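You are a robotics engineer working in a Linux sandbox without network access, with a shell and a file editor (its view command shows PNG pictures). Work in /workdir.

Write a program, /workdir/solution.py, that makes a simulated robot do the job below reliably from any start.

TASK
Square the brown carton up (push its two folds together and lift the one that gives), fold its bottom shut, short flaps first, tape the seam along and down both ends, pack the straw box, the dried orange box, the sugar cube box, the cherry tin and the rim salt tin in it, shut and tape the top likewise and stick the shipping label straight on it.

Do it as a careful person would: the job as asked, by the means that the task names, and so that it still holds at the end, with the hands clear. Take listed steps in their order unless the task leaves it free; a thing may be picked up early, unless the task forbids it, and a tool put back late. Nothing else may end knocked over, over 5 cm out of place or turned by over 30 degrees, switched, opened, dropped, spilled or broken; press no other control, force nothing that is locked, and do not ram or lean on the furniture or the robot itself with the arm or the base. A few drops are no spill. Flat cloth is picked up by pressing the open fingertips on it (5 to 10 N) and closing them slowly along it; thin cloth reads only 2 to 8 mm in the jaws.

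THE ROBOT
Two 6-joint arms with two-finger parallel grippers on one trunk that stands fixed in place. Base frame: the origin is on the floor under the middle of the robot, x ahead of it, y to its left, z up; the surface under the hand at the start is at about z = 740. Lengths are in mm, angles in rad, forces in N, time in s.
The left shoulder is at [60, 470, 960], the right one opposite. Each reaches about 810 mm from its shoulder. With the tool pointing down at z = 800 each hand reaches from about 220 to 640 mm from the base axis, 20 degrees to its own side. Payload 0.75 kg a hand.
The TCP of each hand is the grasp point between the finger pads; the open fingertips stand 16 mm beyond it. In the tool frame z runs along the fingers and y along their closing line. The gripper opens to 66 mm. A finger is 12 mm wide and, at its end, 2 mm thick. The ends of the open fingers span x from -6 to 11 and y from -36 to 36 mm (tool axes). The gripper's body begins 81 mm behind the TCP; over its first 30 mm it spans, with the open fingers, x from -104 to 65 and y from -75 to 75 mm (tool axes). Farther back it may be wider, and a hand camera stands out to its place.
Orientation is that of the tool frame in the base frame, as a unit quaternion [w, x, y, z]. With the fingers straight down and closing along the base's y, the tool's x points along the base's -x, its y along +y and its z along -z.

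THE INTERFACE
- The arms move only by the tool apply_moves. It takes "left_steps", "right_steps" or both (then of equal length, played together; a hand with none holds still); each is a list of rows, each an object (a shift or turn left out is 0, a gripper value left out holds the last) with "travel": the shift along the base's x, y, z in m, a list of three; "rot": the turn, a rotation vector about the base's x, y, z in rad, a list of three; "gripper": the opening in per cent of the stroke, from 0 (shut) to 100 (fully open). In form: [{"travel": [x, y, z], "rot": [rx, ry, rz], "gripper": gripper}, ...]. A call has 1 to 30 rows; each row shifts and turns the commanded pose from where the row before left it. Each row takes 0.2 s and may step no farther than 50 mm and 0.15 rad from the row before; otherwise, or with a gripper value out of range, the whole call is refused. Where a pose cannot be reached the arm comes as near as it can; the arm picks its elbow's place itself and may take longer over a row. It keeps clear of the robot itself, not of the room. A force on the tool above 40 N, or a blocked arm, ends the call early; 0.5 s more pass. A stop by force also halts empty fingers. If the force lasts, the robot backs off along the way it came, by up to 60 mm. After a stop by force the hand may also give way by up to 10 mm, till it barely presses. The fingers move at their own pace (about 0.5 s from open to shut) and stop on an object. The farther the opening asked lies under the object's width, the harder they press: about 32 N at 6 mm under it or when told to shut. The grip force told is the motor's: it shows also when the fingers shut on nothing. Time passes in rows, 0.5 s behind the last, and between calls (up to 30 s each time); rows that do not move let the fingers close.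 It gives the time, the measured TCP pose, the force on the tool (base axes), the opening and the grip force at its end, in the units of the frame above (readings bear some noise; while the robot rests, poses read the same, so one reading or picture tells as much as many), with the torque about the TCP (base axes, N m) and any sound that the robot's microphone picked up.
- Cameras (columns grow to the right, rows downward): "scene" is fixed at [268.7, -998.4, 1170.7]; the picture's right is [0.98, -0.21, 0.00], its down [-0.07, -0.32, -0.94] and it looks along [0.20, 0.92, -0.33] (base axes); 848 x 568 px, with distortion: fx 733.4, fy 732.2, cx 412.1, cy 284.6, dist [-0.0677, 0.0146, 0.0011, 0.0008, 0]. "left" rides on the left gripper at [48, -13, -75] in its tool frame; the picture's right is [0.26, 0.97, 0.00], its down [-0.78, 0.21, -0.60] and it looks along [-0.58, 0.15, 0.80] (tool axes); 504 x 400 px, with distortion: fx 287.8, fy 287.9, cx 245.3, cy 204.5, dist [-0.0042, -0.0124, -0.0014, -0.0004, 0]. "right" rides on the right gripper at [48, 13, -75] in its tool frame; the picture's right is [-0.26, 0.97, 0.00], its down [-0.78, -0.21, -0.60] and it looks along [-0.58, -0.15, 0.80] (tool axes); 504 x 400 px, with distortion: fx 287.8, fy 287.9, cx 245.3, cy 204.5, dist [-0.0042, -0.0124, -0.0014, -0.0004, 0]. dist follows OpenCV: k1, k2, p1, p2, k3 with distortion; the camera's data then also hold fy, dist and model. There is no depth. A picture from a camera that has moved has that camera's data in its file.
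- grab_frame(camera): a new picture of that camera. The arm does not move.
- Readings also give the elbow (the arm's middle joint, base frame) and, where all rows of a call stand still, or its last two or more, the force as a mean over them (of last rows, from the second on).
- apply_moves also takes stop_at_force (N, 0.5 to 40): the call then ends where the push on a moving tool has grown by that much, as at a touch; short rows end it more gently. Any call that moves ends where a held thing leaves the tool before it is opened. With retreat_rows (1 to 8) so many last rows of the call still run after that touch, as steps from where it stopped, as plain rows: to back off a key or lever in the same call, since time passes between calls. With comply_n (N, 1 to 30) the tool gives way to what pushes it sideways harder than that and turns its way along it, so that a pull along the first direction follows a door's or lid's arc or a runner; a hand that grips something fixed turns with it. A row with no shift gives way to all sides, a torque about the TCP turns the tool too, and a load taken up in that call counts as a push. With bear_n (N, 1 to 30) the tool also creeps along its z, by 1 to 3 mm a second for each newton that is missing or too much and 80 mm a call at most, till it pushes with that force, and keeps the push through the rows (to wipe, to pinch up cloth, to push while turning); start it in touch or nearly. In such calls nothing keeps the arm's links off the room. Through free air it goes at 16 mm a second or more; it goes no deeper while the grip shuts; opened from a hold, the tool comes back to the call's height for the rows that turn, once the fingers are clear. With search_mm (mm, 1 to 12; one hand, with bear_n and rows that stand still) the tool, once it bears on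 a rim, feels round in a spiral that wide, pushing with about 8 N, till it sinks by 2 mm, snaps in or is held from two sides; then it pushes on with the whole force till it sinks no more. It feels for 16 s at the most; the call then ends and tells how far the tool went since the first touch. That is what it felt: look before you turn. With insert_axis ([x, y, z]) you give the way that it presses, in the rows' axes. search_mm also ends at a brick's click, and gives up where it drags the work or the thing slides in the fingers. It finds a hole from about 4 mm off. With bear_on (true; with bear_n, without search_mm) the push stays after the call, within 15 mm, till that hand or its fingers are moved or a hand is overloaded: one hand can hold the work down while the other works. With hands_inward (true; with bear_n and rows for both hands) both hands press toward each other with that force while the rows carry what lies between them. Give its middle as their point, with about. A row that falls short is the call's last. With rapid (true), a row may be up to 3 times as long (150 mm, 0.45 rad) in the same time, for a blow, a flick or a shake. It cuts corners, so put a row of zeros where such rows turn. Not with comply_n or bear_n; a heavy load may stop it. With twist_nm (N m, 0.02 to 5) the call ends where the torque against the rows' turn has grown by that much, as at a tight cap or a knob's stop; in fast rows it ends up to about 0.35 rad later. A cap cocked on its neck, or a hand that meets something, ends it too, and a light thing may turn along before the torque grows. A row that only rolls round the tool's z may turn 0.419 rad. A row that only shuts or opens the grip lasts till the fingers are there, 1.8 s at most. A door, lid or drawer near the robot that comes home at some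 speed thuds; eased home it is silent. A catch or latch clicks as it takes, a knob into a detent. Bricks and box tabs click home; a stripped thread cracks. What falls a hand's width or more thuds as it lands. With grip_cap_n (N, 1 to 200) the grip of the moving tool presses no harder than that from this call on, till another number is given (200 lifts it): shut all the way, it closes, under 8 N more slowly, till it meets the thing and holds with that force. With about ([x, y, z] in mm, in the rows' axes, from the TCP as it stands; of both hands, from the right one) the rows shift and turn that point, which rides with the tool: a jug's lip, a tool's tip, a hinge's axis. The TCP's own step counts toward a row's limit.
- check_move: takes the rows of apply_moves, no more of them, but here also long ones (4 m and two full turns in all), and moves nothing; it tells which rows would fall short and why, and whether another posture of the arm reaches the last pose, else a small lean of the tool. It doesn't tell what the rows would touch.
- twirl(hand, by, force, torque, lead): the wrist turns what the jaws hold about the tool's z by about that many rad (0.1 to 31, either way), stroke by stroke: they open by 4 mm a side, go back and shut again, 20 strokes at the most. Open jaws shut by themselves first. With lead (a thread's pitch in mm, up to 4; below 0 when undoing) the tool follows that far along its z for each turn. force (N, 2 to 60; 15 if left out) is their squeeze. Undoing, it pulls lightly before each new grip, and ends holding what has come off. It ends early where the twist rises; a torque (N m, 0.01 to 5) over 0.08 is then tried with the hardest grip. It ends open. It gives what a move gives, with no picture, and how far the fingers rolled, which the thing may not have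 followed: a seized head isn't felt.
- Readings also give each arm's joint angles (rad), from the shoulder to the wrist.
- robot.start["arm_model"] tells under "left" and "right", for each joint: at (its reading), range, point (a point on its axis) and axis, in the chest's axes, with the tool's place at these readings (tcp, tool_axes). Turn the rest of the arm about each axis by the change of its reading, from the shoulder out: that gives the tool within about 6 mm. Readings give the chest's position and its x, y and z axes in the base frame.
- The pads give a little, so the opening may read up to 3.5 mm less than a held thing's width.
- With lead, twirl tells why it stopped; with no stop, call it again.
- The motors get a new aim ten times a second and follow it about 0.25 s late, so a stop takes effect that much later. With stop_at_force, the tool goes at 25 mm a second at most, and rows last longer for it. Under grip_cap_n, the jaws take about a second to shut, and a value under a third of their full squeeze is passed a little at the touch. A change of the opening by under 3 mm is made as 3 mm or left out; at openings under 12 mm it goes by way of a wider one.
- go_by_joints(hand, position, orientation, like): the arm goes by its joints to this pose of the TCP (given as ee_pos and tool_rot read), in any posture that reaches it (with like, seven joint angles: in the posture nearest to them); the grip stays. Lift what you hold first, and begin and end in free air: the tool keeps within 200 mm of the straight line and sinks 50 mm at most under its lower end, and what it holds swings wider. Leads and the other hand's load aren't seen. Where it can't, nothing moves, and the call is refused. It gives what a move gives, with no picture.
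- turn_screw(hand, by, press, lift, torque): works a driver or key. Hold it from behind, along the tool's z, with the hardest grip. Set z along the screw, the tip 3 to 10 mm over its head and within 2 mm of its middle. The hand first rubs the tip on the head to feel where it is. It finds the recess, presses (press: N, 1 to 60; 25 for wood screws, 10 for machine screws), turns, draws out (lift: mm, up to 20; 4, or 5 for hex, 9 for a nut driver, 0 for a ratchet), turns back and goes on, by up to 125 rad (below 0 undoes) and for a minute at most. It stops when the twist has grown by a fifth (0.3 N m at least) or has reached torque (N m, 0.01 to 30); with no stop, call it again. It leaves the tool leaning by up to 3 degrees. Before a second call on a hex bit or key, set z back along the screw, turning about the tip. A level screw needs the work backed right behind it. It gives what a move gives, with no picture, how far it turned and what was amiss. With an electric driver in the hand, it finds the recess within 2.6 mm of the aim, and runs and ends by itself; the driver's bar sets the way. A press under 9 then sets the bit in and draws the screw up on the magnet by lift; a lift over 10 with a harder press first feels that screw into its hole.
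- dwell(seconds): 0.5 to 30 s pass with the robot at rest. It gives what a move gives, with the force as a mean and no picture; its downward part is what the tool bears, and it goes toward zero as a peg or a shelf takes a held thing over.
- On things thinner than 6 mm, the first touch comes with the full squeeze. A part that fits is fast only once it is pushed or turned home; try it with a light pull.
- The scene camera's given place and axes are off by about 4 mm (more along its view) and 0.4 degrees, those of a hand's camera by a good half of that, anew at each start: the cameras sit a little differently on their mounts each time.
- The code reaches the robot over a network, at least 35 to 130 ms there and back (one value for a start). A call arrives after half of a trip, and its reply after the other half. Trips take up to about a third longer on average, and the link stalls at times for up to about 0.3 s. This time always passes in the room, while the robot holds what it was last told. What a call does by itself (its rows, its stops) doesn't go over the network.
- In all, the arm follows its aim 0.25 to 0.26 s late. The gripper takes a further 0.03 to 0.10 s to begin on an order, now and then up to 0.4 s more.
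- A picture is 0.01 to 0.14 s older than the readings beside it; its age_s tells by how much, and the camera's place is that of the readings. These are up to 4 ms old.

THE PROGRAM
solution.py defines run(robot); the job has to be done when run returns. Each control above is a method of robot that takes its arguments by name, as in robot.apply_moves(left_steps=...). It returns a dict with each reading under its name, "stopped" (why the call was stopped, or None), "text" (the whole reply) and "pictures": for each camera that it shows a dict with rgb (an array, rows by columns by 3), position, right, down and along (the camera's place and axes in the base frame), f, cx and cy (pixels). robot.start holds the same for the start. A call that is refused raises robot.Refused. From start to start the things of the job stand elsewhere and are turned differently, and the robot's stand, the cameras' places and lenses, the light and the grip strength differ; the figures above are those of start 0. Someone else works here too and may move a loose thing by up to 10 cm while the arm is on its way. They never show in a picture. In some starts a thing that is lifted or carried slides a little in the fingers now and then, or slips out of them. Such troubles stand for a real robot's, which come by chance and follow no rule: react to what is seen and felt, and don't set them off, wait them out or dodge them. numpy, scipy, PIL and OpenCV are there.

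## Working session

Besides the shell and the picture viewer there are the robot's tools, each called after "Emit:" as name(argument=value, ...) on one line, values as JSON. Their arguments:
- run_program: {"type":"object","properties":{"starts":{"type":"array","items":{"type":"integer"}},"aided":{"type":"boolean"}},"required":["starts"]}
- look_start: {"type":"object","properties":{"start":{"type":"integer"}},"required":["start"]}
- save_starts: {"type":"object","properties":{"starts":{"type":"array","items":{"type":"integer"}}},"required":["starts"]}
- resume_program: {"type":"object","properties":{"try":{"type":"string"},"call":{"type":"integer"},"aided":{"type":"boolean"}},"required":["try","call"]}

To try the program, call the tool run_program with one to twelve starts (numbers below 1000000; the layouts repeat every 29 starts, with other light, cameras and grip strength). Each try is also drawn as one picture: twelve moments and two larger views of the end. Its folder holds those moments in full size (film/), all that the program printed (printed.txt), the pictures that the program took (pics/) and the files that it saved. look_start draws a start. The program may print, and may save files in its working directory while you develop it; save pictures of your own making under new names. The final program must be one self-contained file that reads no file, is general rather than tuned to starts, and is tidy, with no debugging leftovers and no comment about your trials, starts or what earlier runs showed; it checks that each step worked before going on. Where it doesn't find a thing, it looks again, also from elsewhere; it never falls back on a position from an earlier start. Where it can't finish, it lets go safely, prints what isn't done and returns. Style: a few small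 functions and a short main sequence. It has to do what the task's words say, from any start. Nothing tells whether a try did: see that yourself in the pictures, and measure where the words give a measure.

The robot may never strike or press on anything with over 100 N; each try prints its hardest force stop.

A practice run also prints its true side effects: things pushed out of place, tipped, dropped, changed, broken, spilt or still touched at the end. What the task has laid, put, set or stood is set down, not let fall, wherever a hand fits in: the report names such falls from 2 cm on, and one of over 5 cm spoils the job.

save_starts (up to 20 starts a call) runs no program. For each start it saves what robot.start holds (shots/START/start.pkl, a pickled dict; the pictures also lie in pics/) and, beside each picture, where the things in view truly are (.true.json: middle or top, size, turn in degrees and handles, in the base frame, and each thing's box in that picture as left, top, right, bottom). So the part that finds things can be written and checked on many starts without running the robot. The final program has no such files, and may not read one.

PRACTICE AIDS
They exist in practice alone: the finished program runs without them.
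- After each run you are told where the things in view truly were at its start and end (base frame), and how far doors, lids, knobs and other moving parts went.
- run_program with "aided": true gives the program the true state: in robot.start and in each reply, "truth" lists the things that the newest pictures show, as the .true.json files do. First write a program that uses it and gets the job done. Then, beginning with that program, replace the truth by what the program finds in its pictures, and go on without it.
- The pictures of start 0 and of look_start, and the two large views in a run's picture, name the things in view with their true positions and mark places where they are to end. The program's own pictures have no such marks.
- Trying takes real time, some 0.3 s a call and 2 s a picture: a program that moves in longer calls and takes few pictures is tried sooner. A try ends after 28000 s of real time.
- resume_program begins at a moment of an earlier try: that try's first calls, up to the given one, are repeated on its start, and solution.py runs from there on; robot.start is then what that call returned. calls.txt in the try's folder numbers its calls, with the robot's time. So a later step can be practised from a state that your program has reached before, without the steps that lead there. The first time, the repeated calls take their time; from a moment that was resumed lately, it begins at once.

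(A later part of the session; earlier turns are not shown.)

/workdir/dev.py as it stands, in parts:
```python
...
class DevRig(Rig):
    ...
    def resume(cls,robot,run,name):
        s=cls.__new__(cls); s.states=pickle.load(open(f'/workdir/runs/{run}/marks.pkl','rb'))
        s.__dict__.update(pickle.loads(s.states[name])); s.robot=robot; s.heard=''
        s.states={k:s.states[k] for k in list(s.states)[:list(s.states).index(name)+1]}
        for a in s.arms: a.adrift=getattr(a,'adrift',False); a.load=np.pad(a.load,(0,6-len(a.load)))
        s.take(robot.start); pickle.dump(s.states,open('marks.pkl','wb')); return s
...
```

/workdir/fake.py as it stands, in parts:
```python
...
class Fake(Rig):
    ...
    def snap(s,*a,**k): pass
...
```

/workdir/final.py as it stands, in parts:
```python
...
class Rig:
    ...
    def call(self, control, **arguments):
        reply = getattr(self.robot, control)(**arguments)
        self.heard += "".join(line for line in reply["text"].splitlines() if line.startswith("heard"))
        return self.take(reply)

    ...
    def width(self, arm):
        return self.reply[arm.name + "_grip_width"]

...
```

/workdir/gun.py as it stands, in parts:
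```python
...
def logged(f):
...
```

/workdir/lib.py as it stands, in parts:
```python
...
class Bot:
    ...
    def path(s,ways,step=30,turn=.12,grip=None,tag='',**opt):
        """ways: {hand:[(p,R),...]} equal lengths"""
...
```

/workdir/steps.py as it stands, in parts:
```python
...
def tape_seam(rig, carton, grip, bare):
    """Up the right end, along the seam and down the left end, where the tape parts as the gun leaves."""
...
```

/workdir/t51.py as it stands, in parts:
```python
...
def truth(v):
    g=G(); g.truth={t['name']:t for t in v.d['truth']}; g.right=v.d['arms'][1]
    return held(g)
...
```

View /workdir/v/m.png

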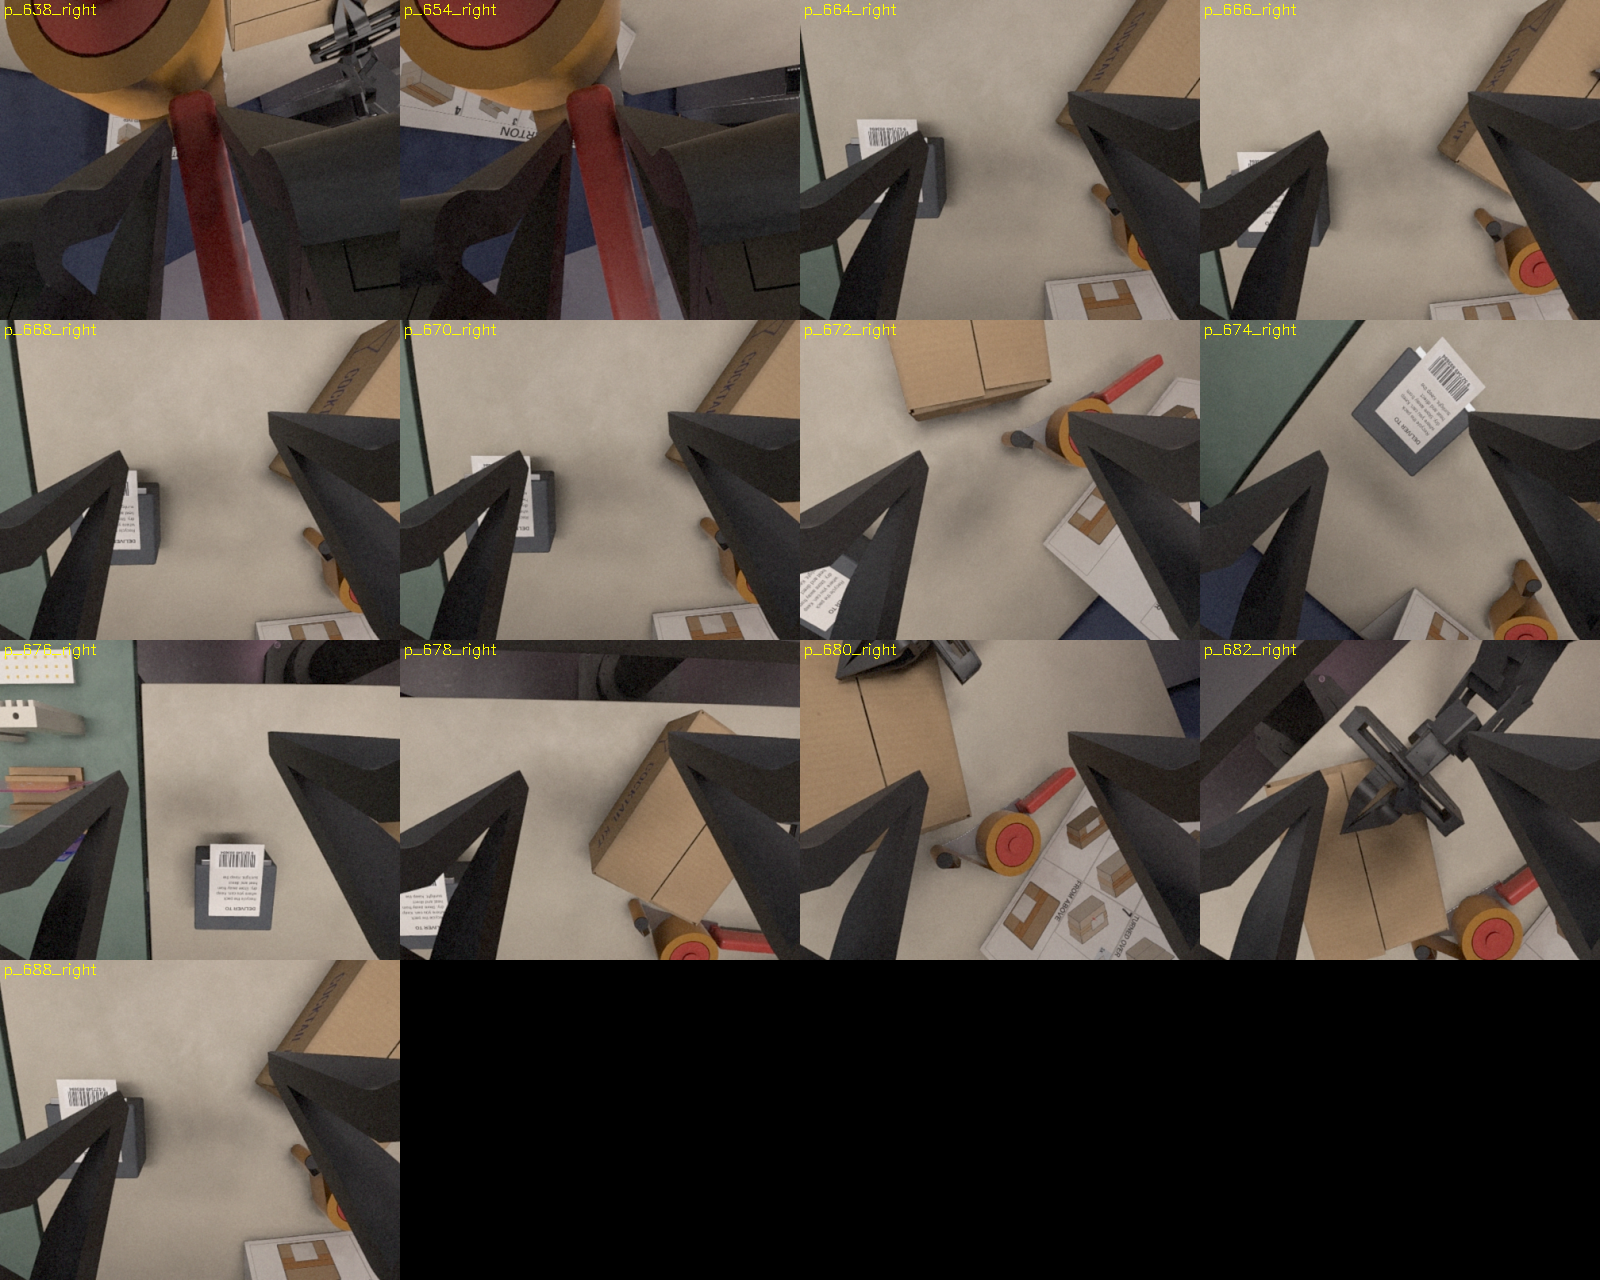

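```bash
cd /workdir && cat dev.py; cat gun.py; grep -n "left the tool" runs/1[01][0-9]_*/log.txt runs/1[01][0-9]_*/printed.txt runs/09*/log.txt | cut -c1-200
```

```text
import pickle,sys,os
from core import *
np.set_printoptions(suppress=True,linewidth=200,precision=2)
class DevRig(Rig):
    n=0; verbose=True
    def __init__(s,robot):
        s.truth={}; s.mem={}; s.states={}; super().__init__(robot)
    def take(s,r):
        s.seen=[]
        for t in r.get('truth') or []: s.truth[t['name']]=t; s.seen.append(t['name'])
        return super().take(r)
    def call(s,control,**k):
        r=super().call(control,**k); s.n+=1
        if control=='apply_moves':
            with open('load.pkl','ab') as f: pickle.dump([(a.name,a.q,a.true_joints(a.read),a.slack,s.force(a),np.array(r[a.name+'_wrist_torque'])) for a in s.arms],f)
        extra=[l for l in r['text'].split('\n') if not l.startswith(('stops so far','left_','right_','time_s','chest','left joints','right joints','pictures','truth'))]
        if extra and control!='grab_frame': print(f'  #{s.n} >>',extra)
        return r
    def show(s,tag='',*arms):
        for a in arms or s.arms:
            t,g=a.tool,a.goal
            print(f"#{s.n} {tag} {a.name[0]} p{np.round(t[:3,3]).astype(int)} e{np.round(t[:3,3]-g[:3,3],1)} er{np.round(np.degrees(rotvec(t[:3,:3]@g[:3,:3].T)),1)} F{np.round(s.force(a)).astype(int)} w{s.width(a)} q{np.round(a.read,1)}")
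    def snap(s,cam='scene',tag=''):
        cam=getattr(cam,'name',cam)
        r=s.call('grab_frame',camera=cam); p=r['pictures'][cam]; name=f'p_{s.n:03d}{tag}_{cam}'
        cv2.imwrite(name+'.png',p['rgb'][:,:,::-1])
        pickle.dump(dict(pic=p,truth=r.get('truth'),r={k:v for k,v in s.reply.items() if k not in('pictures','truth')},arms=s.arms,tones=s.tones),open(name+'.pkl','wb'))
        return p
    def look(s,arm=None,tag=''):
        name=arm.name if arm else 'scene'
        view=View(s.snap(name,tag),arm); s.tones.setdefault(name,view.balance(s.tones.get(name))); return view
    def angles(s,tag=''):
        import io,contextlib
        b=io.StringIO()
        with contextlib.redirect_stdout(b): s._angles('')
        l=b.getvalue().split(' ',1)[1].strip(); print(f'#{s.n} {tag}',l if l!=getattr(s,'_last','') else '='); s._last=l
    def _angles(s,tag=''):
        t=s.truth; c=t.get('brown carton',{}); i=t.get('brown carton inside',{})
        short=lambda k:''.join(w[0] if w not in('back','bottom') else {'back':'k','bottom':'B'}[w] for w in k.split()[2:]).replace('tf','T').replace('Bf','B')
        print(f'#{s.n} {tag}','front' ,c.get('centre') if 'brown carton' in s.seen else None,c.get('yaw'),c.get('tilt'),'in',i.get('top'),i.get('yaw'),' '.join(f"{short(k)}={t[k]['now']:.{1 if 'wall' in k else 0}f}" for k in sorted(s.seen) if 'now' in t[k] and 'carton' in k and abs(t[k]['now'])>.9 and 'back wall' not in k))
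    def item(s,it,tag,arm=None,grip=None):
        t=s.truth.get({'tape gun':'red tape gun'}.get(it.name,it.name),{}); fresh='' if t.get('name') in s.seen else 'STALE'
        out=f"#{s.n} {it.name[:6]} {tag} true {t.get('centre')} {t.get('yaw')} tilt {t.get('tilt')} {fresh}"
        if tag=='seen': out+=f" est {np.round(it.dbg[1],1)} score {it.dbg[0]:.2f} m {it.dbg[2]:.2f}"
        if arm: out+=f" w {s.width(arm)} e {np.round(arm.tool[:3,3]-arm.goal[:3,3],1)} F {np.round(s.force(arm))}"
        if grip is not None: out+=f" held {np.round(apply(arm.tool@inverse(grip),Z*it.size[2]/2),1)}"
        print(out)
    def lab(s,tag):
        t=s.truth['shipping label']; print(f'#{s.n} label {tag}',t['centre'],t['yaw'],'tilt',t['tilt'],t['foot_top_z'],{k:v for k,v in t.items() if k not in('name','centre','size','yaw','tilt','foot_top_z','box')} if tag=='dabbed' else '','' if 'shipping label' in s.seen else 'STALE','e',np.round(s.right.tool[:3,3]-s.right.goal[:3,3]),'F',np.round(s.force(s.right)),np.round(s.force(s.left)))
    def where(s,C,square=0,flaps=()):
        print(f'#{s.n} located',np.round(C[:3,3],1),round(bearing(C[:3,0])-90,1),'sq',round(square,1),np.round(flaps),'m',round(s.dbg[1],2),end=' | '); s.angles()
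    def mark(s,name):
        while name in s.states: name+='2'
        d={k:v for k,v in s.__dict__.items() if k not in('robot','reply','states')}
        s.states[name]=pickle.dumps(d); pickle.dump(s.states,open('marks.pkl','wb')); print(f'== mark {name} at call {s.n}')
    @classmethod
    def resume(cls,robot,run,name):
        s=cls.__new__(cls); s.states=pickle.load(open(f'/workdir/runs/{run}/marks.pkl','rb'))
        s.__dict__.update(pickle.loads(s.states[name])); s.robot=robot; s.heard=''
        s.states={k:s.states[k] for k in list(s.states)[:list(s.states).index(name)+1]}
        for a in s.arms: a.adrift=getattr(a,'adrift',False); a.load=np.pad(a.load,(0,6-len(a.load)))
        s.take(robot.start); pickle.dump(s.states,open('marks.pkl','wb')); return s
DOWN=turn(Y,180)
def cal0(rig):
    rig.left.offset=np.radians([0.53,-0.1,0.1,-0.14,-2.0,0.3]); rig.left.mount=vec(3.8,1.4,-3.6,*np.radians([.19,-.43,0]))
    rig.right.offset=np.radians([1.48,0.0,-0.02,-3.08,-1.0,1.97]); rig.right.mount=vec(-1.9,-.2,2.5,*np.radians([-.25,-.15,0]))
    for a in rig.arms: rig.resync(a)
def viewpose(arm,eye,at,down):
    return pose(eye,axes_from(np.array(at,float)-eye,y=np.array(down,float)))@inverse(arm.camera)
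def load(f):
    d=pickle.load(open(f,'rb')); cam=f.split('_')[-1][:-4]
    arm={'left':d['arms'][0],'right':d['arms'][1]}.get(cam); v=View(d['pic'],arm); v.d=d; v.balance(d.get('tones',{}).get(cam)); return v
def ortho(v,frame,ur,vr,s=3,grid=20,gamma=.55):
    """picture of the xy plane of frame; x to the right, y up"""
    u=np.arange(ur[0],ur[1],1/s); w=np.arange(vr[1],vr[0],-1/s); U,V=np.meshgrid(u,w)
    uv=v.project(apply(frame,np.stack([U,V,0*U],-1))).astype(np.float32)
    im=cv2.remap(v.rgb[:,:,::-1],uv[...,0],uv[...,1],cv2.INTER_CUBIC); im=np.clip(255*(im/255.)**gamma,0,255).astype(np.uint8); o=im.copy()
    for a in range(int(np.ceil(ur[0]/grid))*grid,ur[1],grid):
        c=int((a-ur[0])*s); cv2.line(o,(c,0),(c,9999),(0,255,0),1); cv2.putText(im,str(a),(c+2,12),0,.4,(0,255,255),1)
    for a in range(int(np.ceil(vr[0]/grid))*grid,vr[1],grid):
        c=int((vr[1]-a)*s); cv2.line(o,(0,c),(9999,c),(0,255,0),1); cv2.putText(im,str(a),(2,c-2),0,.4,(0,255,255),1)
    return cv2.addWeighted(im,.75,o,.25,0)

def overlay(v,parts,colours=None,size=200,pad=14,reach=3):
    marks,at,n=outline(v,parts,spacing=4)
    if len(at)<5: return None
    c=(at.min(0)+at.max(0))/2; r=np.ptp(at,axis=0).max()/2+pad; s=size/2/r
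    M=np.array([[s,0,size/2-s*c[0]],[0,s,size/2-s*c[1]]]); im=cv2.warpAffine(v.rgb[:,:,::-1],M,(size,size),flags=cv2.INTER_CUBIC)
    im=np.clip(255*(im/255.)**.7,0,255).astype(np.uint8); P=lambda p:tuple(np.round(M@np.r_[p,1]).astype(int).tolist())
    if colours:
        f,e=find_steps(*colours(v),at,n,reach)
        for p in e[f]: cv2.circle(im,P(p),1,(255,0,0),-1)
    for p in at: cv2.circle(im,P(p),0,(0,255,0),-1)
    return im
def sheet(ims,cols,name='/workdir/v/m.png'):
    ims=[i for i in ims if i is not None]; ims+=[ims[0]*0]*(-len(ims)%cols)
    cv2.imwrite(name,np.vstack([np.hstack(ims[k:k+cols]) for k in range(0,len(ims),cols)]))
from dev import *
from steps import *
ROLLER=vec(142,-50,0)
def gun_at(roller,s,psi):
    u=-Z*cos(psi)-s*sin(psi); w=np.cross(Z,s)
    return pose(roller,axes_from(w,x=u))@pose(-ROLLER)
def gs(g,tag=''):
    t=g.truth['red tape gun']; R=g.right
    print(g.n,tag,'gun',t['centre'],t['yaw'],t['tilt'],'in hand',np.round(apply(inverse(R.tool),np.array([t['centre'],t['handles'][0]])+(4,-2,0))).tolist() if 'red tape gun' in g.seen else None,{k:g.truth[k] for k in g.seen if 'tape' in k and 'gun' not in k})
def held(g):
    T=g.truth['red tape gun']; p=apply(inverse(g.right.tool),np.array([T['centre'],T['handles'][0]])+(4,-2,0)); d=p[0]-p[1]
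    beta=np.degrees(np.arctan2(d[2],d[0])); w=unit(np.cross(d,-Y)); u=turn(w,-np.degrees(np.arctan2(17,93.5)))@unit(d)
    return inverse(pose(p[0],np.column_stack([u,np.cross(w,u),w]))),beta
def dense(key,step=25):
    out=[key[0]]
    for a,b in zip(key,key[1:]):
        a,b=np.array(a,float),np.array(b,float); n=int(np.ceil(max(np.linalg.norm((b-a)[:2]),abs(b-a)[2]*3.3)/step))
        out+=[a+(b-a)*(i+1)/n for i in range(n)]
    return out
class Tp:
    def __init__(t,g,c,h):
        t.g,t.c,t.s=g,vec(*c),level(h+90); t.known=set(g.truth); t.H,_=held(g)
    def P(t,a,z,psi,x=0): return gun_at(t.c+t.s*a+Z*z+np.cross(Z,t.s)*x,t.s,psi)@t.H
    def rip(t): return 'heard: rip' in t.g.reply['text']
    def rep(t,tag,ang=True):
        g=t.g; R=g.right; h,b=held(g); r=apply(R.tool@inverse(h),ROLLER)-t.c; F=g.force(R); u=(R.tool@inverse(h))[:3,0]
        print(f'#{g.n} {tag} beta {b:.0f} roller along {r@t.s:.0f} across {r@np.cross(Z,t.s):.0f} z {r[2]:.0f} psi {np.degrees(np.arctan2(-u@t.s,-u[2])):.0f} F {F@t.s:.0f} {F[2]:.0f}',{k:g.truth[k] for k in g.seen if k not in t.known} or '',end=' ')
        g.angles() if ang else print()
def _gun(g,tag=''):
    T=g.truth['red tape gun']; H,b=held(g); R=g.right
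    print(f'#{g.n} {tag} gun',T['centre'],T['yaw'],T['tilt'],T['foot_top_z'][0],'grip at',np.round(H[:3,3],1),f'beta {b:.1f} w {g.width(R)} F',g.reply['right_gripper_force'],'e',np.round(R.tool[:3,3]-R.goal[:3,3]),np.round(R.read[3:],2),'' if 'red tape gun' in g.seen else 'STALE')
DevRig.gun=_gun
def true_gun(g):
    T=g.truth['red tape gun']; return pose(np.array(T['centre'])+(4,-2,0),turn(Z,T['yaw']))
def _tp(g,C,stage):
    R=g.right; h,b=held(g); G=inverse(C)@R.tool@inverse(h); r=apply(G,ROLLER); u=G[:3,0]; F=g.force(R)@C[:3,:3]
    e=(R.tool[:3,3]-R.goal[:3,3])@C[:3,:3]
    print(f'#{g.n} to {np.round(stage).astype(int)} beta {b:.0f} roller {r[0]:.0f} {ON_BOTTOM-r[2]:.0f} across {r[1]:.0f} psi {np.degrees(np.arctan2(-u[0],-u[2])):.0f} F {F[0]:.0f} {F[2]:.0f} e {np.round(e)}',end=' '); g.angles()
DevRig.tp=_tp
def logged(f):
    import contextlib,traceback
    def run(robot):
        with open('log.txt','w',buffering=1) as o, contextlib.redirect_stdout(o):
            try: f(robot); print('DONE')
            except Failed as e: print('FAILED',e); cv2.imwrite('p_999_scene.png',robot.grab_frame(camera='scene')['pictures']['scene']['rgb'][:,:,::-1])
            except Exception: print('FAILED',traceback.format_exc()[-900:])
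        L=open('log.txt').read().split('\n'); print('\n'.join(l[:110] for l in L if l.startswith(('Trying','FAILED','Stopped','The carton','label off'))), [l[8:] for l in L if l.startswith('== mark')][-1:])
    return run
runs/103_start96/log.txt:19:  #93 >> ['stopped in row 5 (left hand): the held thing left the tool; the commanded pose is now the measured one']
runs/103_start96/log.txt:20:Trying again, as a move was cut short (stopped in row 5 (left hand): the held thing left the tool; the commanded pose is now the measured one).
runs/104_start100/log.txt:173:  #432 >> ['stopped in row 7 (left hand): the held thing left the tool; the commanded pose is now the measured one']
runs/104_start100/log.txt:174:Trying again, as a move was cut short (stopped in row 7 (left hand): the held thing left the tool; the commanded pose is now the measured one).
runs/104_start100/log.txt:222:  #559 >> ['stopped in row 12 (right hand): the held thing left the tool; the commanded pose is now the measured one']
runs/104_start100/log.txt:223:Trying again, as a move was cut short (stopped in row 12 (right hand): the held thing left the tool; the commanded pose is now the measured one).
runs/104_start99/log.txt:79:  #237 >> ['stopped in row 9 (right hand): the held thing left the tool; the commanded pose is now the measured one']
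runs/104_start99/log.txt:80:Trying again, as a move was cut short (stopped in row 9 (right hand): the held thing left the tool; the commanded pose is now the measured one).
runs/108_start128/log.txt:161:  #409 >> ['stopped in row 7 (left hand): the held thing left the tool; the commanded pose is now the measured one']
runs/108_start128/log.txt:162:Trying again, as a move was cut short (stopped in row 7 (left hand): the held thing left the tool; the commanded pose is now the measured one).
runs/108_start128/log.txt:175:  #457 >> ['stopped in row 4 (left hand): the held thing left the tool; the commanded pose is now the measured one']
runs/108_start128/log.txt:176:Trying again, as a move was cut short (stopped in row 4 (left hand): the held thing left the tool; the commanded pose is now the measured one).
runs/112_start211/log.txt:189:  #433 >> ['heard: thud', 'stopped in row 1 (left hand): the held thing left the tool; the commanded pose is now the measured one']
runs/112_start211/log.txt:190:Trying again, as a move was cut short (stopped in row 1 (left hand): the held thing left the tool; the commanded pose is now the measured one).
runs/112_start211/log.txt:275:  #658 >> ['stopped in row 6 (right hand): the held thing left the tool; the commanded pose is now the measured one']
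runs/103_start96/printed.txt:1:Trying again, as a move was cut short (stopped in row 5 (left hand): the held thing left the tool; the command ['cleared at call 122']
runs/104_start100/printed.txt:1:Trying again, as a move was cut short (stopped in row 7 (left hand): the held thing left the tool; the command
runs/104_start100/printed.txt:2:Trying again, as a move was cut short (stopped in row 12 (right hand): the held thing left the tool; the comma
runs/104_start99/printed.txt:1:Trying again, as a move was cut short (stopped in row 9 (right hand): the held thing left the tool; the comman
runs/108_start128/printed.txt:1:Trying again, as a move was cut short (stopped in row 7 (left hand): the held thing left the tool; the command
runs/108_start128/printed.txt:2:Trying again, as a move was cut short (stopped in row 4 (left hand): the held thing left the tool; the command
runs/111_start203/printed.txt:3:Trying again, as a move was cut short (stopped in row 13 (right hand): the held thing left the tool; the commanded pose is now the measured one).
runs/112_start211/printed.txt:5:Trying again, as a move was cut short (stopped in row 1 (left hand): the held thing left the tool; the command
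runs/094_start31/log.txt:102:  #267 >> ['stopped in row 4 (right hand): the held thing left the tool; the commanded pose is now the measured one']
runs/094_start31/log.txt:103:Trying again, as a move was cut short (stopped in row 4 (right hand): the held thing left the tool; the commanded pose is now the measured one).
runs/094_start31/log.txt:197:  #497 >> ['stopped in row 4 (left hand): the held thing left the tool; the commanded pose is now the measured one']
runs/094_start31/log.txt:198:Trying again, as a move was cut short (stopped in row 4 (left hand): the held thing left the tool; the commanded pose is now the measured one).
runs/094_start48/log.txt:145:  #355 >> ['stopped in row 5 (left hand): the held thing left the tool; the commanded pose is now the measured one']
runs/094_start48/log.txt:146:Trying again, as a move was cut short (stopped in row 5 (left hand): the held thing left the tool; the commanded pose is now the measured one).
```

```bash
cd /workdir && sed -n 214,232p runs/104_start100/log.txt | cut -c1-210; echo; sed -n 72,90p runs/104_start99/log.txt | cut -c1-210; echo; sed -n 96,112p runs/094_start31/log.txt | cut -c1-210; echo; sed -n 183,196p runs/112_start211/log.txt | cut -c1-210; grep -n "def seek" -B2 -A30 see.py
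```

```text
#542 left off front [365.0, -153.0, 792.0] 148.0 90 in [411.0, -79.0, 748.0] 148.0 kT=90 fT=88 lB=90 lT=90 lw=87.8 rT=90 rw=87.8
#545 clamped front [365.0, -153.0, 792.0] 148.0 90 in [411.0, -79.0, 748.0] 148.0 kT=90 fT=90 lT=90 lw=87.8 rB=90 rT=90 rw=87.8
#545  l p[357 -44 854] e[-0.5 -3.7  5.7] er[-1.4  0.2 -0.2] F[-2  1 19] w0.0 q[0.8 0.7 1.7 1.9 0.7 0.8]
#547 off front [365.0, -153.0, 792.0] 148.0 90 in [411.0, -79.0, 748.0] 148.0 kB=90 kT=90 fB=90 fT=90 rB=90 rT=90 rw=87.8
== mark long2 at call 547
#551 located [408.3 -75.8 792.8] 59.0 sq 87.8 [90 90 90 90] m 0.96 | #551  =
#553 tape g seen true [539.0, -322.0, 769.0] -6.0 tilt 0 STALE est [ 541.4 -318.6   -5.5] score 0.90 m 0.98
#558 gripped gun [539.0, -323.0, 769.0] -6.0 0 740.0 grip at [-48.6 -11.5  -2.7] beta 12.2 w 21.9 F 12.5 e [-0. -0. -0.] [-0.19  0.57 -2.54] 
  #559 >> ['stopped in row 12 (right hand): the held thing left the tool; the commanded pose is now the measured one']
Trying again, as a move was cut short (stopped in row 12 (right hand): the held thing left the tool; the commanded pose is now the measured one).
#565 tape g seen true [553.0, -325.0, 769.0] -19.0 tilt 0 STALE est [ 555.8 -320.5  -17.9] score 0.86 m 1.00
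#575 gripped gun [552.0, -328.0, 769.0] -17.0 0 740.0 grip at [-51.3 -11.2  -5.5] beta 11.2 w 22.1 F 12.5 e [-3. -3. -3.] [-0.23  0.66 -2.28] 
#577 tight gun [588.0, -336.0, 838.0] -17.0 31 734.0 grip at [-56.5 -11.7 -12.3] beta 42.9 w 21.9 F 31.8 e [ 1. -1. -1.] [-0.17  0.93 -2.4 ] 
#578 lifted gun [576.0, -334.0, 939.0] -17.0 59 792.0 grip at [-56.1 -11.  -13.9] beta 45.5 w 21.9 F 32.2 e [ 0. -2.  0.] [ 0.12  1.84 -2.56] 
#580 hanging gun [410.0, -433.0, 1016.0] 58.0 98 860.0 grip at [-62.5 -18.5 -13.7] beta 48.3 w 21.6 F 32.3 e [ 1. -1. -0.] [ 0.88  1.24 -1.52] 
in hand (array([-61.41, -15.42, -10.03,   0.07,  48.94]), np.float64(0.3867924528301887))
== mark gun2 at call 581
#584 to [-152   55   11] beta 48 roller -160 51 across 6 psi 12 F -1 -0 e [1. 0. 5.] #584  front [365.0, -153.0, 792.0] 148.0 90 in [411.0, -79.0, 748.0] 148.0 kB=90 kT=90 fT=90 rB=90 rT=90 rw=87.8
#585 to [-148   55   11] beta 48 roller -154 52 across 4 psi 11 F -6 -3 e [-1. -1.  2.] #585  =

#223 clamped front [361.0, -143.0, 876.0] -33.0 90 in [408.0, -70.0, 921.0] -33.0 kB=90 fB=90 lB=90 lw=88.1 rB=90 rw=88.1
#223  l p[365 -41 937] e[-0.2 -1.   4.9] er[-0.7  0.1  0.2] F[ 3 -3 19] w0.0 q[0.9 0.5 1.7 1.6 0.6 1.1]
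#225 off front [361.0, -143.0, 876.0] -33.0 90 in [408.0, -70.0, 921.0] -33.0 kB=89 fB=90 fT=3 lB=90 lw=88.1 rB=90
== mark long at call 225
#229 located [412.5 -70.9 877. ] 57.3 sq 91.5 [90 90 90 90] m 0.75 | #229  =
#231 tape g seen true [542.0, -404.0, 769.0] -7.0 tilt 0 STALE est [ 544.1 -404.    -7.1] score 0.89 m 1.00
#236 gripped gun [543.0, -403.0, 769.0] -8.0 0 740.0 grip at [-49.4 -17.3  -4.2] beta 12.0 w 23.5 F 12.0 e [-1. -0. -2.] [-0.2   0.53 -2.64] 
  #237 >> ['stopped in row 9 (right hand): the held thing left the tool; the commanded pose is now the measured one']
Trying again, as a move was cut short (stopped in row 9 (right hand): the held thing left the tool; the commanded pose is now the measured one).
#243 tape g seen true [548.0, -418.0, 769.0] -12.0 tilt 0 STALE est [ 549.1 -417.4  -11.7] score 0.89 m 1.00
#249 gripped gun [548.0, -417.0, 769.0] -13.0 0 740.0 grip at [-48.7 -17.3  -3. ] beta 11.8 w 22.5 F 11.2 e [ 0. -1. -1.] [-0.18  0.55 -2.66] 
#251 tight gun [577.0, -428.0, 836.0] -16.0 29 736.0 grip at [-53.1 -16.9  -7.1] beta 41.2 w 21.8 F 29.2 e [-1. -0. -2.] [-0.13  0.83 -2.76] 
#252 lifted gun [565.0, -424.0, 937.0] -16.0 61 788.0 grip at [-53.  -17.2  -9.2] beta 47.7 w 21.8 F 28.8 e [ 0. -1. -1.] [ 0.06  1.8  -2.88] 
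#254 hanging gun [414.0, -429.0, 1026.0] 60.0 100 869.0 grip at [-52.3 -21.8  -7.7] beta 49.4 w 21.8 F 28.8 e [-0. -0. -1.] [ 0.87  1.24 -1.6 ] 
in hand (array([-52.38, -16.1 ,  -5.59,  -0.16,  50.47]), np.float64(0.40669856459330145))
== mark gun at call 255
#258 to [-152   55   11] beta 49 roller -154 50 across 5 psi 11 F 5 -10 e [0. 0. 4.] #258  front [362.0, -143.0, 876.0] -33.0 90 in [408.0, -69.0, 921.0] -33.0 kB=89 fB=90 lB=90 lw=88.1 rB=90
#259 to [-148   55   11] beta 50 roller -145 53 across 5 psi 10 F -6 0 e [ 3. -1. -0.] #259  =
#260 to [-148   55   11] beta 50 roller -145 53 across 5 psi 10 F -5 -0 e [ 3. -1. -1.] #260  =

#259 to [136  16  55] beta 46 roller 131 8 across -7 psi 55 F 16 3 e [ 2. -1.  5.] #259  front [363.0, -141.0, 876.0] -32.0 90 in [410.0, -68.0, 921.0] -32.0 kB=90 fB=90 lB=90 lw=87.7 rB=90
#260 to [136  68  55] beta 43 roller 113 12 across -3 psi 64 F 18 16 e [ 0. -2. 29.] #260  front [383.0, -152.0, 876.0] -30.0 90 in [426.0, -77.0, 921.0] -30.0 kB=90 kT=1 fB=90 lB=90 lw=87.7 rB=90
#261 to [156 -35  38] beta 44 roller 150 -33 across 5 psi 37 F -3 -10 e [-3.  1. -2.] #261  =
  #262 >> ['heard: snap']
rips 8 True
#266 back gun [535.0, -314.0, 948.0] 4.0 59 801.0 grip at [-55.8 -16.3 -15.2] beta 46.5 w 21.9 F 31.2 e [-0. -0.  8.] [ 0.04  1.74 -2.89] 
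  #267 >> ['stopped in row 4 (right hand): the held thing left the tool; the commanded pose is now the measured one']
Trying again, as a move was cut short (stopped in row 4 (right hand): the held thing left the tool; the commanded pose is now the measured one).
#272 back gun [535.0, -314.0, 948.0] 4.0 59 801.0 grip at [-62.3 -17.2 -13.3] beta 47.2 w 0.0 F 24.3 e [-2. -2. 15.] [ 0.04  1.74 -2.9 ] STALE
#273 nose down gun [395.0, -386.0, 769.0] 21.0 0 740.0 grip at [112.7  13.3  98.3] beta 13.3 w 0.0 F 24.2 e [ 3.  1. 10.] [-0.09  0.76 -2.81] 
#275 lying gun [368.0, -412.0, 769.0] 21.0 0 740.0 grip at [114.9  38.4   1.1] beta 12.3 w 0.0 F 23.6 e [-1.  0.  1.] [-0.13  0.46 -2.73] 
#277 let go gun [359.0, -424.0, 769.0] 18.0 0 740.0 grip at [121.4  55.1 142.6] beta 12.0 w 45.8 F 0.1 e [-5.  1. -0.] [-0.08  0.87 -2.8 ] 
  #280 >> ['left hand out of reach, approached as far as the arm can: row 18 (row 18: the arm is stretched; short by 4.0 mm and 0.035 rad)']
Trying again, as a move was cut short (out of reach).
#290 located [428.1 -83.4 877. ] 58.8 sq 91.5 [90 90 90 90] m 0.76 | #290  front [383.0, -152.0, 876.0] -30.0 90 in [426.0, -77.0, 921.0] -30.0 kB=90 fB=90 fT=2 lB=90 lw=87.7 rB=90 rw=87.7
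#291 above =
#296 wedged front [383.0, -152.0, 876.0] -30.0 90 in [426.0, -77.0, 921.0] -30.0 kB=90 fB=90 lB=90 lw=87.7 rB=90 rw=87.7

#413 sugar  seen true [415.0, 305.0, 755.0] 180.0 tilt 0  est [419.9 300.9  -0.6] score 0.87 m 0.96
Trying again, as the sugar cube box seems to have been moved.
#416 sugar  moved true [382.0, 230.0, 755.0] -179.0 tilt 0 
#426 sugar  seen true [382.0, 230.0, 755.0] -179.0 tilt 0  est [387.2 225.7   0.8] score 0.88 m 1.15
#430 sugar  gripped true [382.0, 231.0, 755.0] -179.0 tilt 0  w 45.5 e [ 0.8  0.1 -1.4] F [-1.  2.  6.] held [388.  225.9 753.6]
#432 sugar  lifted true [381.0, 232.0, 964.0] -179.0 tilt 1  w 46.2 e [-0.3 -0.  -3.9] F [-0.  0. -6.] held [386.9 225.7 976.1]
  #433 >> ['heard: thud', 'stopped in row 1 (left hand): the held thing left the tool; the commanded pose is now the measured one']
Trying again, as a move was cut short (stopped in row 1 (left hand): the held thing left the tool; the commanded pose is now the measured one).
#443 located [413.4  28.3 792.8] 84.3 sq 87.7 [0 0 0 0] m 0.92 | #443  front [406.0, -55.0, 792.0] 175.0 90 in [414.0, 31.0, 748.0] 175.0 kB=90 kT=1 fB=90 lT=-2 rw=87.8
  inside sugar cube box 0.0
  inside sugar cube box 0.0
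  inside sugar cube box 0.0
#454 sugar  seen true [380.0, 332.0, 755.0] -179.0 tilt 180  est [385.7 331.7   0.5] score 0.90 m 0.83
[70. 46. 30.]
136-
137-
138:def seek(rig, thing, tumbled=False):
139-    """Look straight at the thing, from where it was last seen or else from where it shows on its side of the table."""
140-    arm, last = rig.left if thing.span[1] > 0 else rig.right, thing.pose
141-    for spot in None, (450, 330), (580, 150), (600, 450), (350, 520), (330, 200), (560, -50), (350, -50):
142-        if spot:
143-            thing.pose, thing.floor, tumbled = None, 0, True
144-            thing.find([look_at(rig, arm, spot[0], spot[1] * arm.side)], True)
145-        views = []
146-        for by in [] if thing.pose is None else [(0, 0), (-45, 30), (-45, -30)]:
147-            views.append(look_at(rig, arm, *thing.pose[:2, 3] + by))
148-            expected = thing.pose
149-            if thing.find(views[-2:], tumbled) and gap(expected, thing.pose)[0] < 40:
150-                return
151-    thing.pose = last
152-    raise Failed(f"the {thing.name} was not found")
153-
154-
155-def stayed(item, before, after):
156-    """True if the item's colour, and the print that its top had before, show better at its place than to any side of it."""
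157-    def top(view, image, shift, margin=0):
158-        corner = item.size * (0.5, 0.5, 0) // 1 + (margin - 3) * (X + Y)
159-        points = lattice(Z * item.size - corner, Z * item.size + corner, 1).reshape(int(2 * corner[1] + 1), -1, 3)
160-        return view.sample(image, apply(item.pose, points + shift), np.nan).astype(np.float32)
161-
162-    def lettering(view, *where):
163-        return np.nan_to_num(np.gradient(cv2.GaussianBlur(top(view, np.log(view.bright), *where), (0, 0), 1), axis=1))
164-
165-    def likeness(shift):
166-        colour = np.nan_to_num(top(after, item.colours(after)[0], shift), nan=0.5).mean()
167-        return colour + cv2.matchTemplate(lettering(after, shift, 8), lettering(before, 0), cv2.TM_CCORR_NORMED).max()
168-
```

```bash
cd /workdir && cat > solution.py <<'E'
import sys; sys.path.insert(0,'/workdir')
from gun import *
import job, steps
def go(robot):
    rig=DevRig.resume(robot,'112_start211','gun2'); b=rig.mem['bench']
    try:
        tape_seam(rig,b.carton,rig.mem['grip'],(True,True,True))
    except Failed as e:
        print('fail',e, rig.reply['text'][:900])
        for i in range(4):
            rig.snap('scene'); rig.snap('right'); rig.snap('left'); T=rig.truth['red tape gun']; print(T, rig.width(rig.right))
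            rig.call('dwell',seconds=0.5)
run=logged(go)
E
```

```text
(no output)
```

Emit:
resume_program(try="112_start211", call=638, aided=true)

```text
start 211: the program ran to its end; ended at 1061 s after 35 calls; force stops 0; side effects: kit carton front top is still touched; kit carton back top is still touched; picture: runs/113_start211/film.png
truly, at the start (base frame, mm): brown carton middle [425.0, 85.0, 742.0], turned -90.0 degrees; straw box middle [342.0, 440.0, 753.0], turned 95.0 degrees; brown carton inside top [380.0, 85.0, 828.0], turned -90.0 degrees; dried orange box middle [608.0, 329.0, 757.0], turned -16.0 degrees; sugar cube box middle [386.0, 292.0, 755.0], turned 154.0 degrees; cherry tin middle [297.0, 305.0, 760.0], turned -78.0 degrees; rim salt tin middle [442.0, 484.0, 754.0], turned -139.0 degrees; shipping label middle [515.0, -455.0, 815.0], turned -90.0 degrees; brown carton back bottom flap middle [331.0, -85.0, 752.0], turned to 0.0 degrees (shut 90.0, open 0.0); brown carton front bottom flap middle [331.0, 85.0, 742.0], turned to 0.0 degrees (shut 90.0, open 0.0); brown carton right bottom flap middle [335.0, -120.0, 745.0], turned to -0.0 degrees (shut 90.0, open 0.0); brown carton left bottom flap middle [335.0, 120.0, 749.0], turned to 0.0 degrees (shut 90.0, open 0.0); brown carton back wall middle [425.0, -85.0, 752.0], turned to 178.0 degrees (shut 90.0, open 0.0); brown carton right wall middle [425.0, -120.0, 745.0], turned to 2.0 degrees (shut 90.0, open 0.0); brown carton left wall middle [425.0, 120.0, 749.0], turned to 2.0 degrees (shut 90.0, open 0.0); brown carton back top flap middle [519.0, -85.0, 752.0], turned to 0.0 degrees (shut 90.0, open 0.0)
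truly, at the end (base frame, mm): brown carton middle [362.0, -146.0, 792.0], turned 148.0 degrees; shipping label middle [515.0, -455.0, 815.0], turned -90.0 degrees; brown carton right top flap middle [340.0, -28.0, 839.0], turned to 89.7 degrees (shut 90.0, open 0.0); brown carton back top flap middle [426.0, -32.0, 845.0], turned to 87.9 degrees (shut 90.0, open 0.0); brown carton front top flap middle [385.0, -110.0, 844.0], turned to 88.8 degrees (shut 90.0, open 0.0); brown carton right wall middle [303.0, -6.0, 792.0], turned to 87.8 degrees (shut 90.0, open 0.0); brown carton front bottom flap middle [385.0, -110.0, 742.0], turned to 90.0 degrees (shut 90.0, open 0.0); brown carton left top flap middle [471.0, -114.0, 839.0], turned to 89.7 degrees (shut 90.0, open 0.0); brown carton left wall middle [509.0, -136.0, 792.0], turned to 87.8 degrees (shut 90.0, open 0.0); red tape gun middle [669.0, -25.0, 769.0], turned -97.0 degrees; label feeder middle [541.0, -455.0, 777.0], turned -90.0 degrees; leaflet middle [845.0, 5.0, 873.0], turned -87.0 degrees
truly, parts that move: brown carton back bottom flap turns from 90 (shut) to 0 (open) degrees: 0 at the start, -0.1 to 90.3 on the way, 90 at the end; brown carton front bottom flap turns from 90 (shut) to 0 (open) degrees: 0 at the start, -0.3 to 90.3 on the way, 90 at the end; brown carton right bottom flap turns from 90 (shut) to 0 (open) degrees: -0 at the start, -0 to 130.5 on the way, 89.8 at the end; brown carton left bottom flap turns from 90 (shut) to 0 (open) degrees: 0 at the start, 0 to 126.9 on the way, 89.8 at the end; brown carton back wall turns from 90 (shut) to 0 (open) degrees: 178 at the start, 45 to 178 on the way, 92.2 at the end; brown carton right wall turns from 90 (shut) to 0 (open) degrees: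 2 at the start, 2 to 135 on the way, 87.8 at the end; brown carton left wall turns from 90 (shut) to 0 (open) degrees: 2 at the start, 2 to 135 on the way, 87.8 at the end; brown carton back top flap turns from 90 (shut) to 0 (open) degrees: 0 at the start, -0.2 to 90.3 on the way, 87.9 at the end
 []
```

```bash
cd /workdir; cut -c1-420 runs/113_start211/log.txt; ls runs/113_start211/film
```

```text
#641 to [-152   55   11] beta 40 roller -154 49 across -8 psi 11 F -0 1 e [-1. -1.  3.] #641  front [362.0, -146.0, 792.0] 148.0 90 in [408.0, -73.0, 748.0] 148.0 kB=90 kT=89 fB=90 fT=90 rB=90 rw=87.8
#642 to [-148   55   11] beta 40 roller -147 54 across -7 psi 10 F -7 -4 e [ 0. -0. -1.] #642  =
#643 to [-148   55   11    4] beta 40 roller -147 55 across -3 psi 10 F -6 -6 e [-0. -1. -1.] #643  =
#644 to [-136   55   11    4] beta 39 roller -137 56 across 1 psi 13 F -9 -6 e [ 6. -1. -3.] #644  =
#645 to [-133   13   14    4] beta 36 roller -138 17 across 12 psi 16 F -9 -5 e [ 5. -1. -5.] #645  =
#646 to [-148   13   14    4] beta 35 roller -150 12 across 13 psi 14 F 7 -6 e [-0.  1.  1.] #646  =
#647 to [-148    3   16    4] beta 35 roller -150 4 across 13 psi 16 F -5 -4 e [-1. -0. -1.] #647  =
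#648 to [-136    3   16    4] beta 35 roller -137 4 across 14 psi 17 F -9 -1 e [ 6. -1. -2.] #648  =
#649 to [-134    3   16    4] beta 35 roller -139 3 across 13 psi 18 F -9 -3 e [ 6. -1. -1.] #649  =
#650 to [-148    3   16    4] beta 34 roller -149 2 across 18 psi 15 F 6 -6 e [-1.  2.  2.] #650  =
again (array([-50.61, -14.59,  24.62,   0.19,  32.98]), np.float64(0.52))
#652 to [-148   55   11    4] beta 35 roller -155 48 across -11 psi 12 F -1 0 e [-1.  0.  6.] #652  front [362.0, -146.0, 792.0] 148.0 90 in [408.0, -73.0, 748.0] 148.0 kB=90 kT=89 fB=90 lT=90 rB=90 rw=87.8
#656 to [-136   55   11    4] beta 34 roller -137 57 across -8 psi 14 F -10 -7 e [10. -3. -4.] #656  =
  #657 >> ['stopped in row 6 (right hand): the held thing left the tool; the commanded pose is now the measured one']
fail a move was cut short (stopped in row 6 (right hand): the held thing left the tool; the commanded pose is now the measured one) time_s: 1056.0
left_ee_pos: [363.2, -43.0, 857.3]
left_tool_rot: [0.419, 0.597, -0.569, 0.38]
left_force: [-1.8, 0.5, 3.0]
left_wrist_torque: [0.19, -0.15, 0.15]
left_grip_width: 0.0
left_gripper_force: 17.9
left_joint angles: [0.815, 0.719, 0.0, 1.663, 1.911, 0.773, 0.841]
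left_elbow: [225.9, 294.0, 1146.9]
right_ee_pos: [476.5, -142.1, 1024.2]
right_tool_rot: [0.452, -0.453, 0.748, 0.176]
right_force: [-0.6, -0.7, 0.1]
right_wrist_torque: [0.01, -0.11, -0.18]
right_grip_width: 0.0
right_gripper_force: 19.2
right_joint angles: [0.555, 0.115, 0.0, 1.871, 1.07, 0.347, -1.415]
right_elbow: [140.1, -421.1, 1251.1]
right joints allow a turn about the tool's z of: [4.363, -1.571]
chest position: [-0.1, 0.1, 959.9]
chest axes: [[1.0, 0.0, 0.0001], [0.0, 1.0, 0.0], [-0.0001, 0.0, 1.0]]
stopped in row 6 (right hand): the held thing left the tool; the commanded pose is now the measured one
{'name': 'red tape gun', 'centre': [669.0, -25.0, 769.0], 'size': [307.0, 125.0, 58.0], 'yaw': -97.0, 'tilt': 0, 'foot_top_z': [740.0, 798.0], 'handles': [[664.0, 70.0, 769.0]]} 0.0
{'name': 'red tape gun', 'centre': [669.0, -25.0, 769.0], 'size': [307.0, 125.0, 58.0], 'yaw': -97.0, 'tilt': 0, 'foot_top_z': [740.0, 798.0], 'handles': [[664.0, 70.0, 769.0]]} 0.0
{'name': 'red tape gun', 'centre': [669.0, -25.0, 769.0], 'size': [307.0, 125.0, 58.0], 'yaw': -97.0, 'tilt': 0, 'foot_top_z': [740.0, 798.0], 'handles': [[664.0, 70.0, 769.0]]} 0.0
{'name': 'red tape gun', 'centre': [669.0, -25.0, 769.0], 'size': [307.0, 125.0, 58.0], 'yaw': -97.0, 'tilt': 0, 'foot_top_z': [740.0, 798.0], 'handles': [[664.0, 70.0, 769.0]]} 0.0
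DONE
00_0s.png
01_40s.png
02_99s.png
03_140s.png
04_206s.png
05_317s.png
06_441s.png
07_678s.png
08_793s.png
09_927s.png
10_1057s.png
11_1061s.png
```

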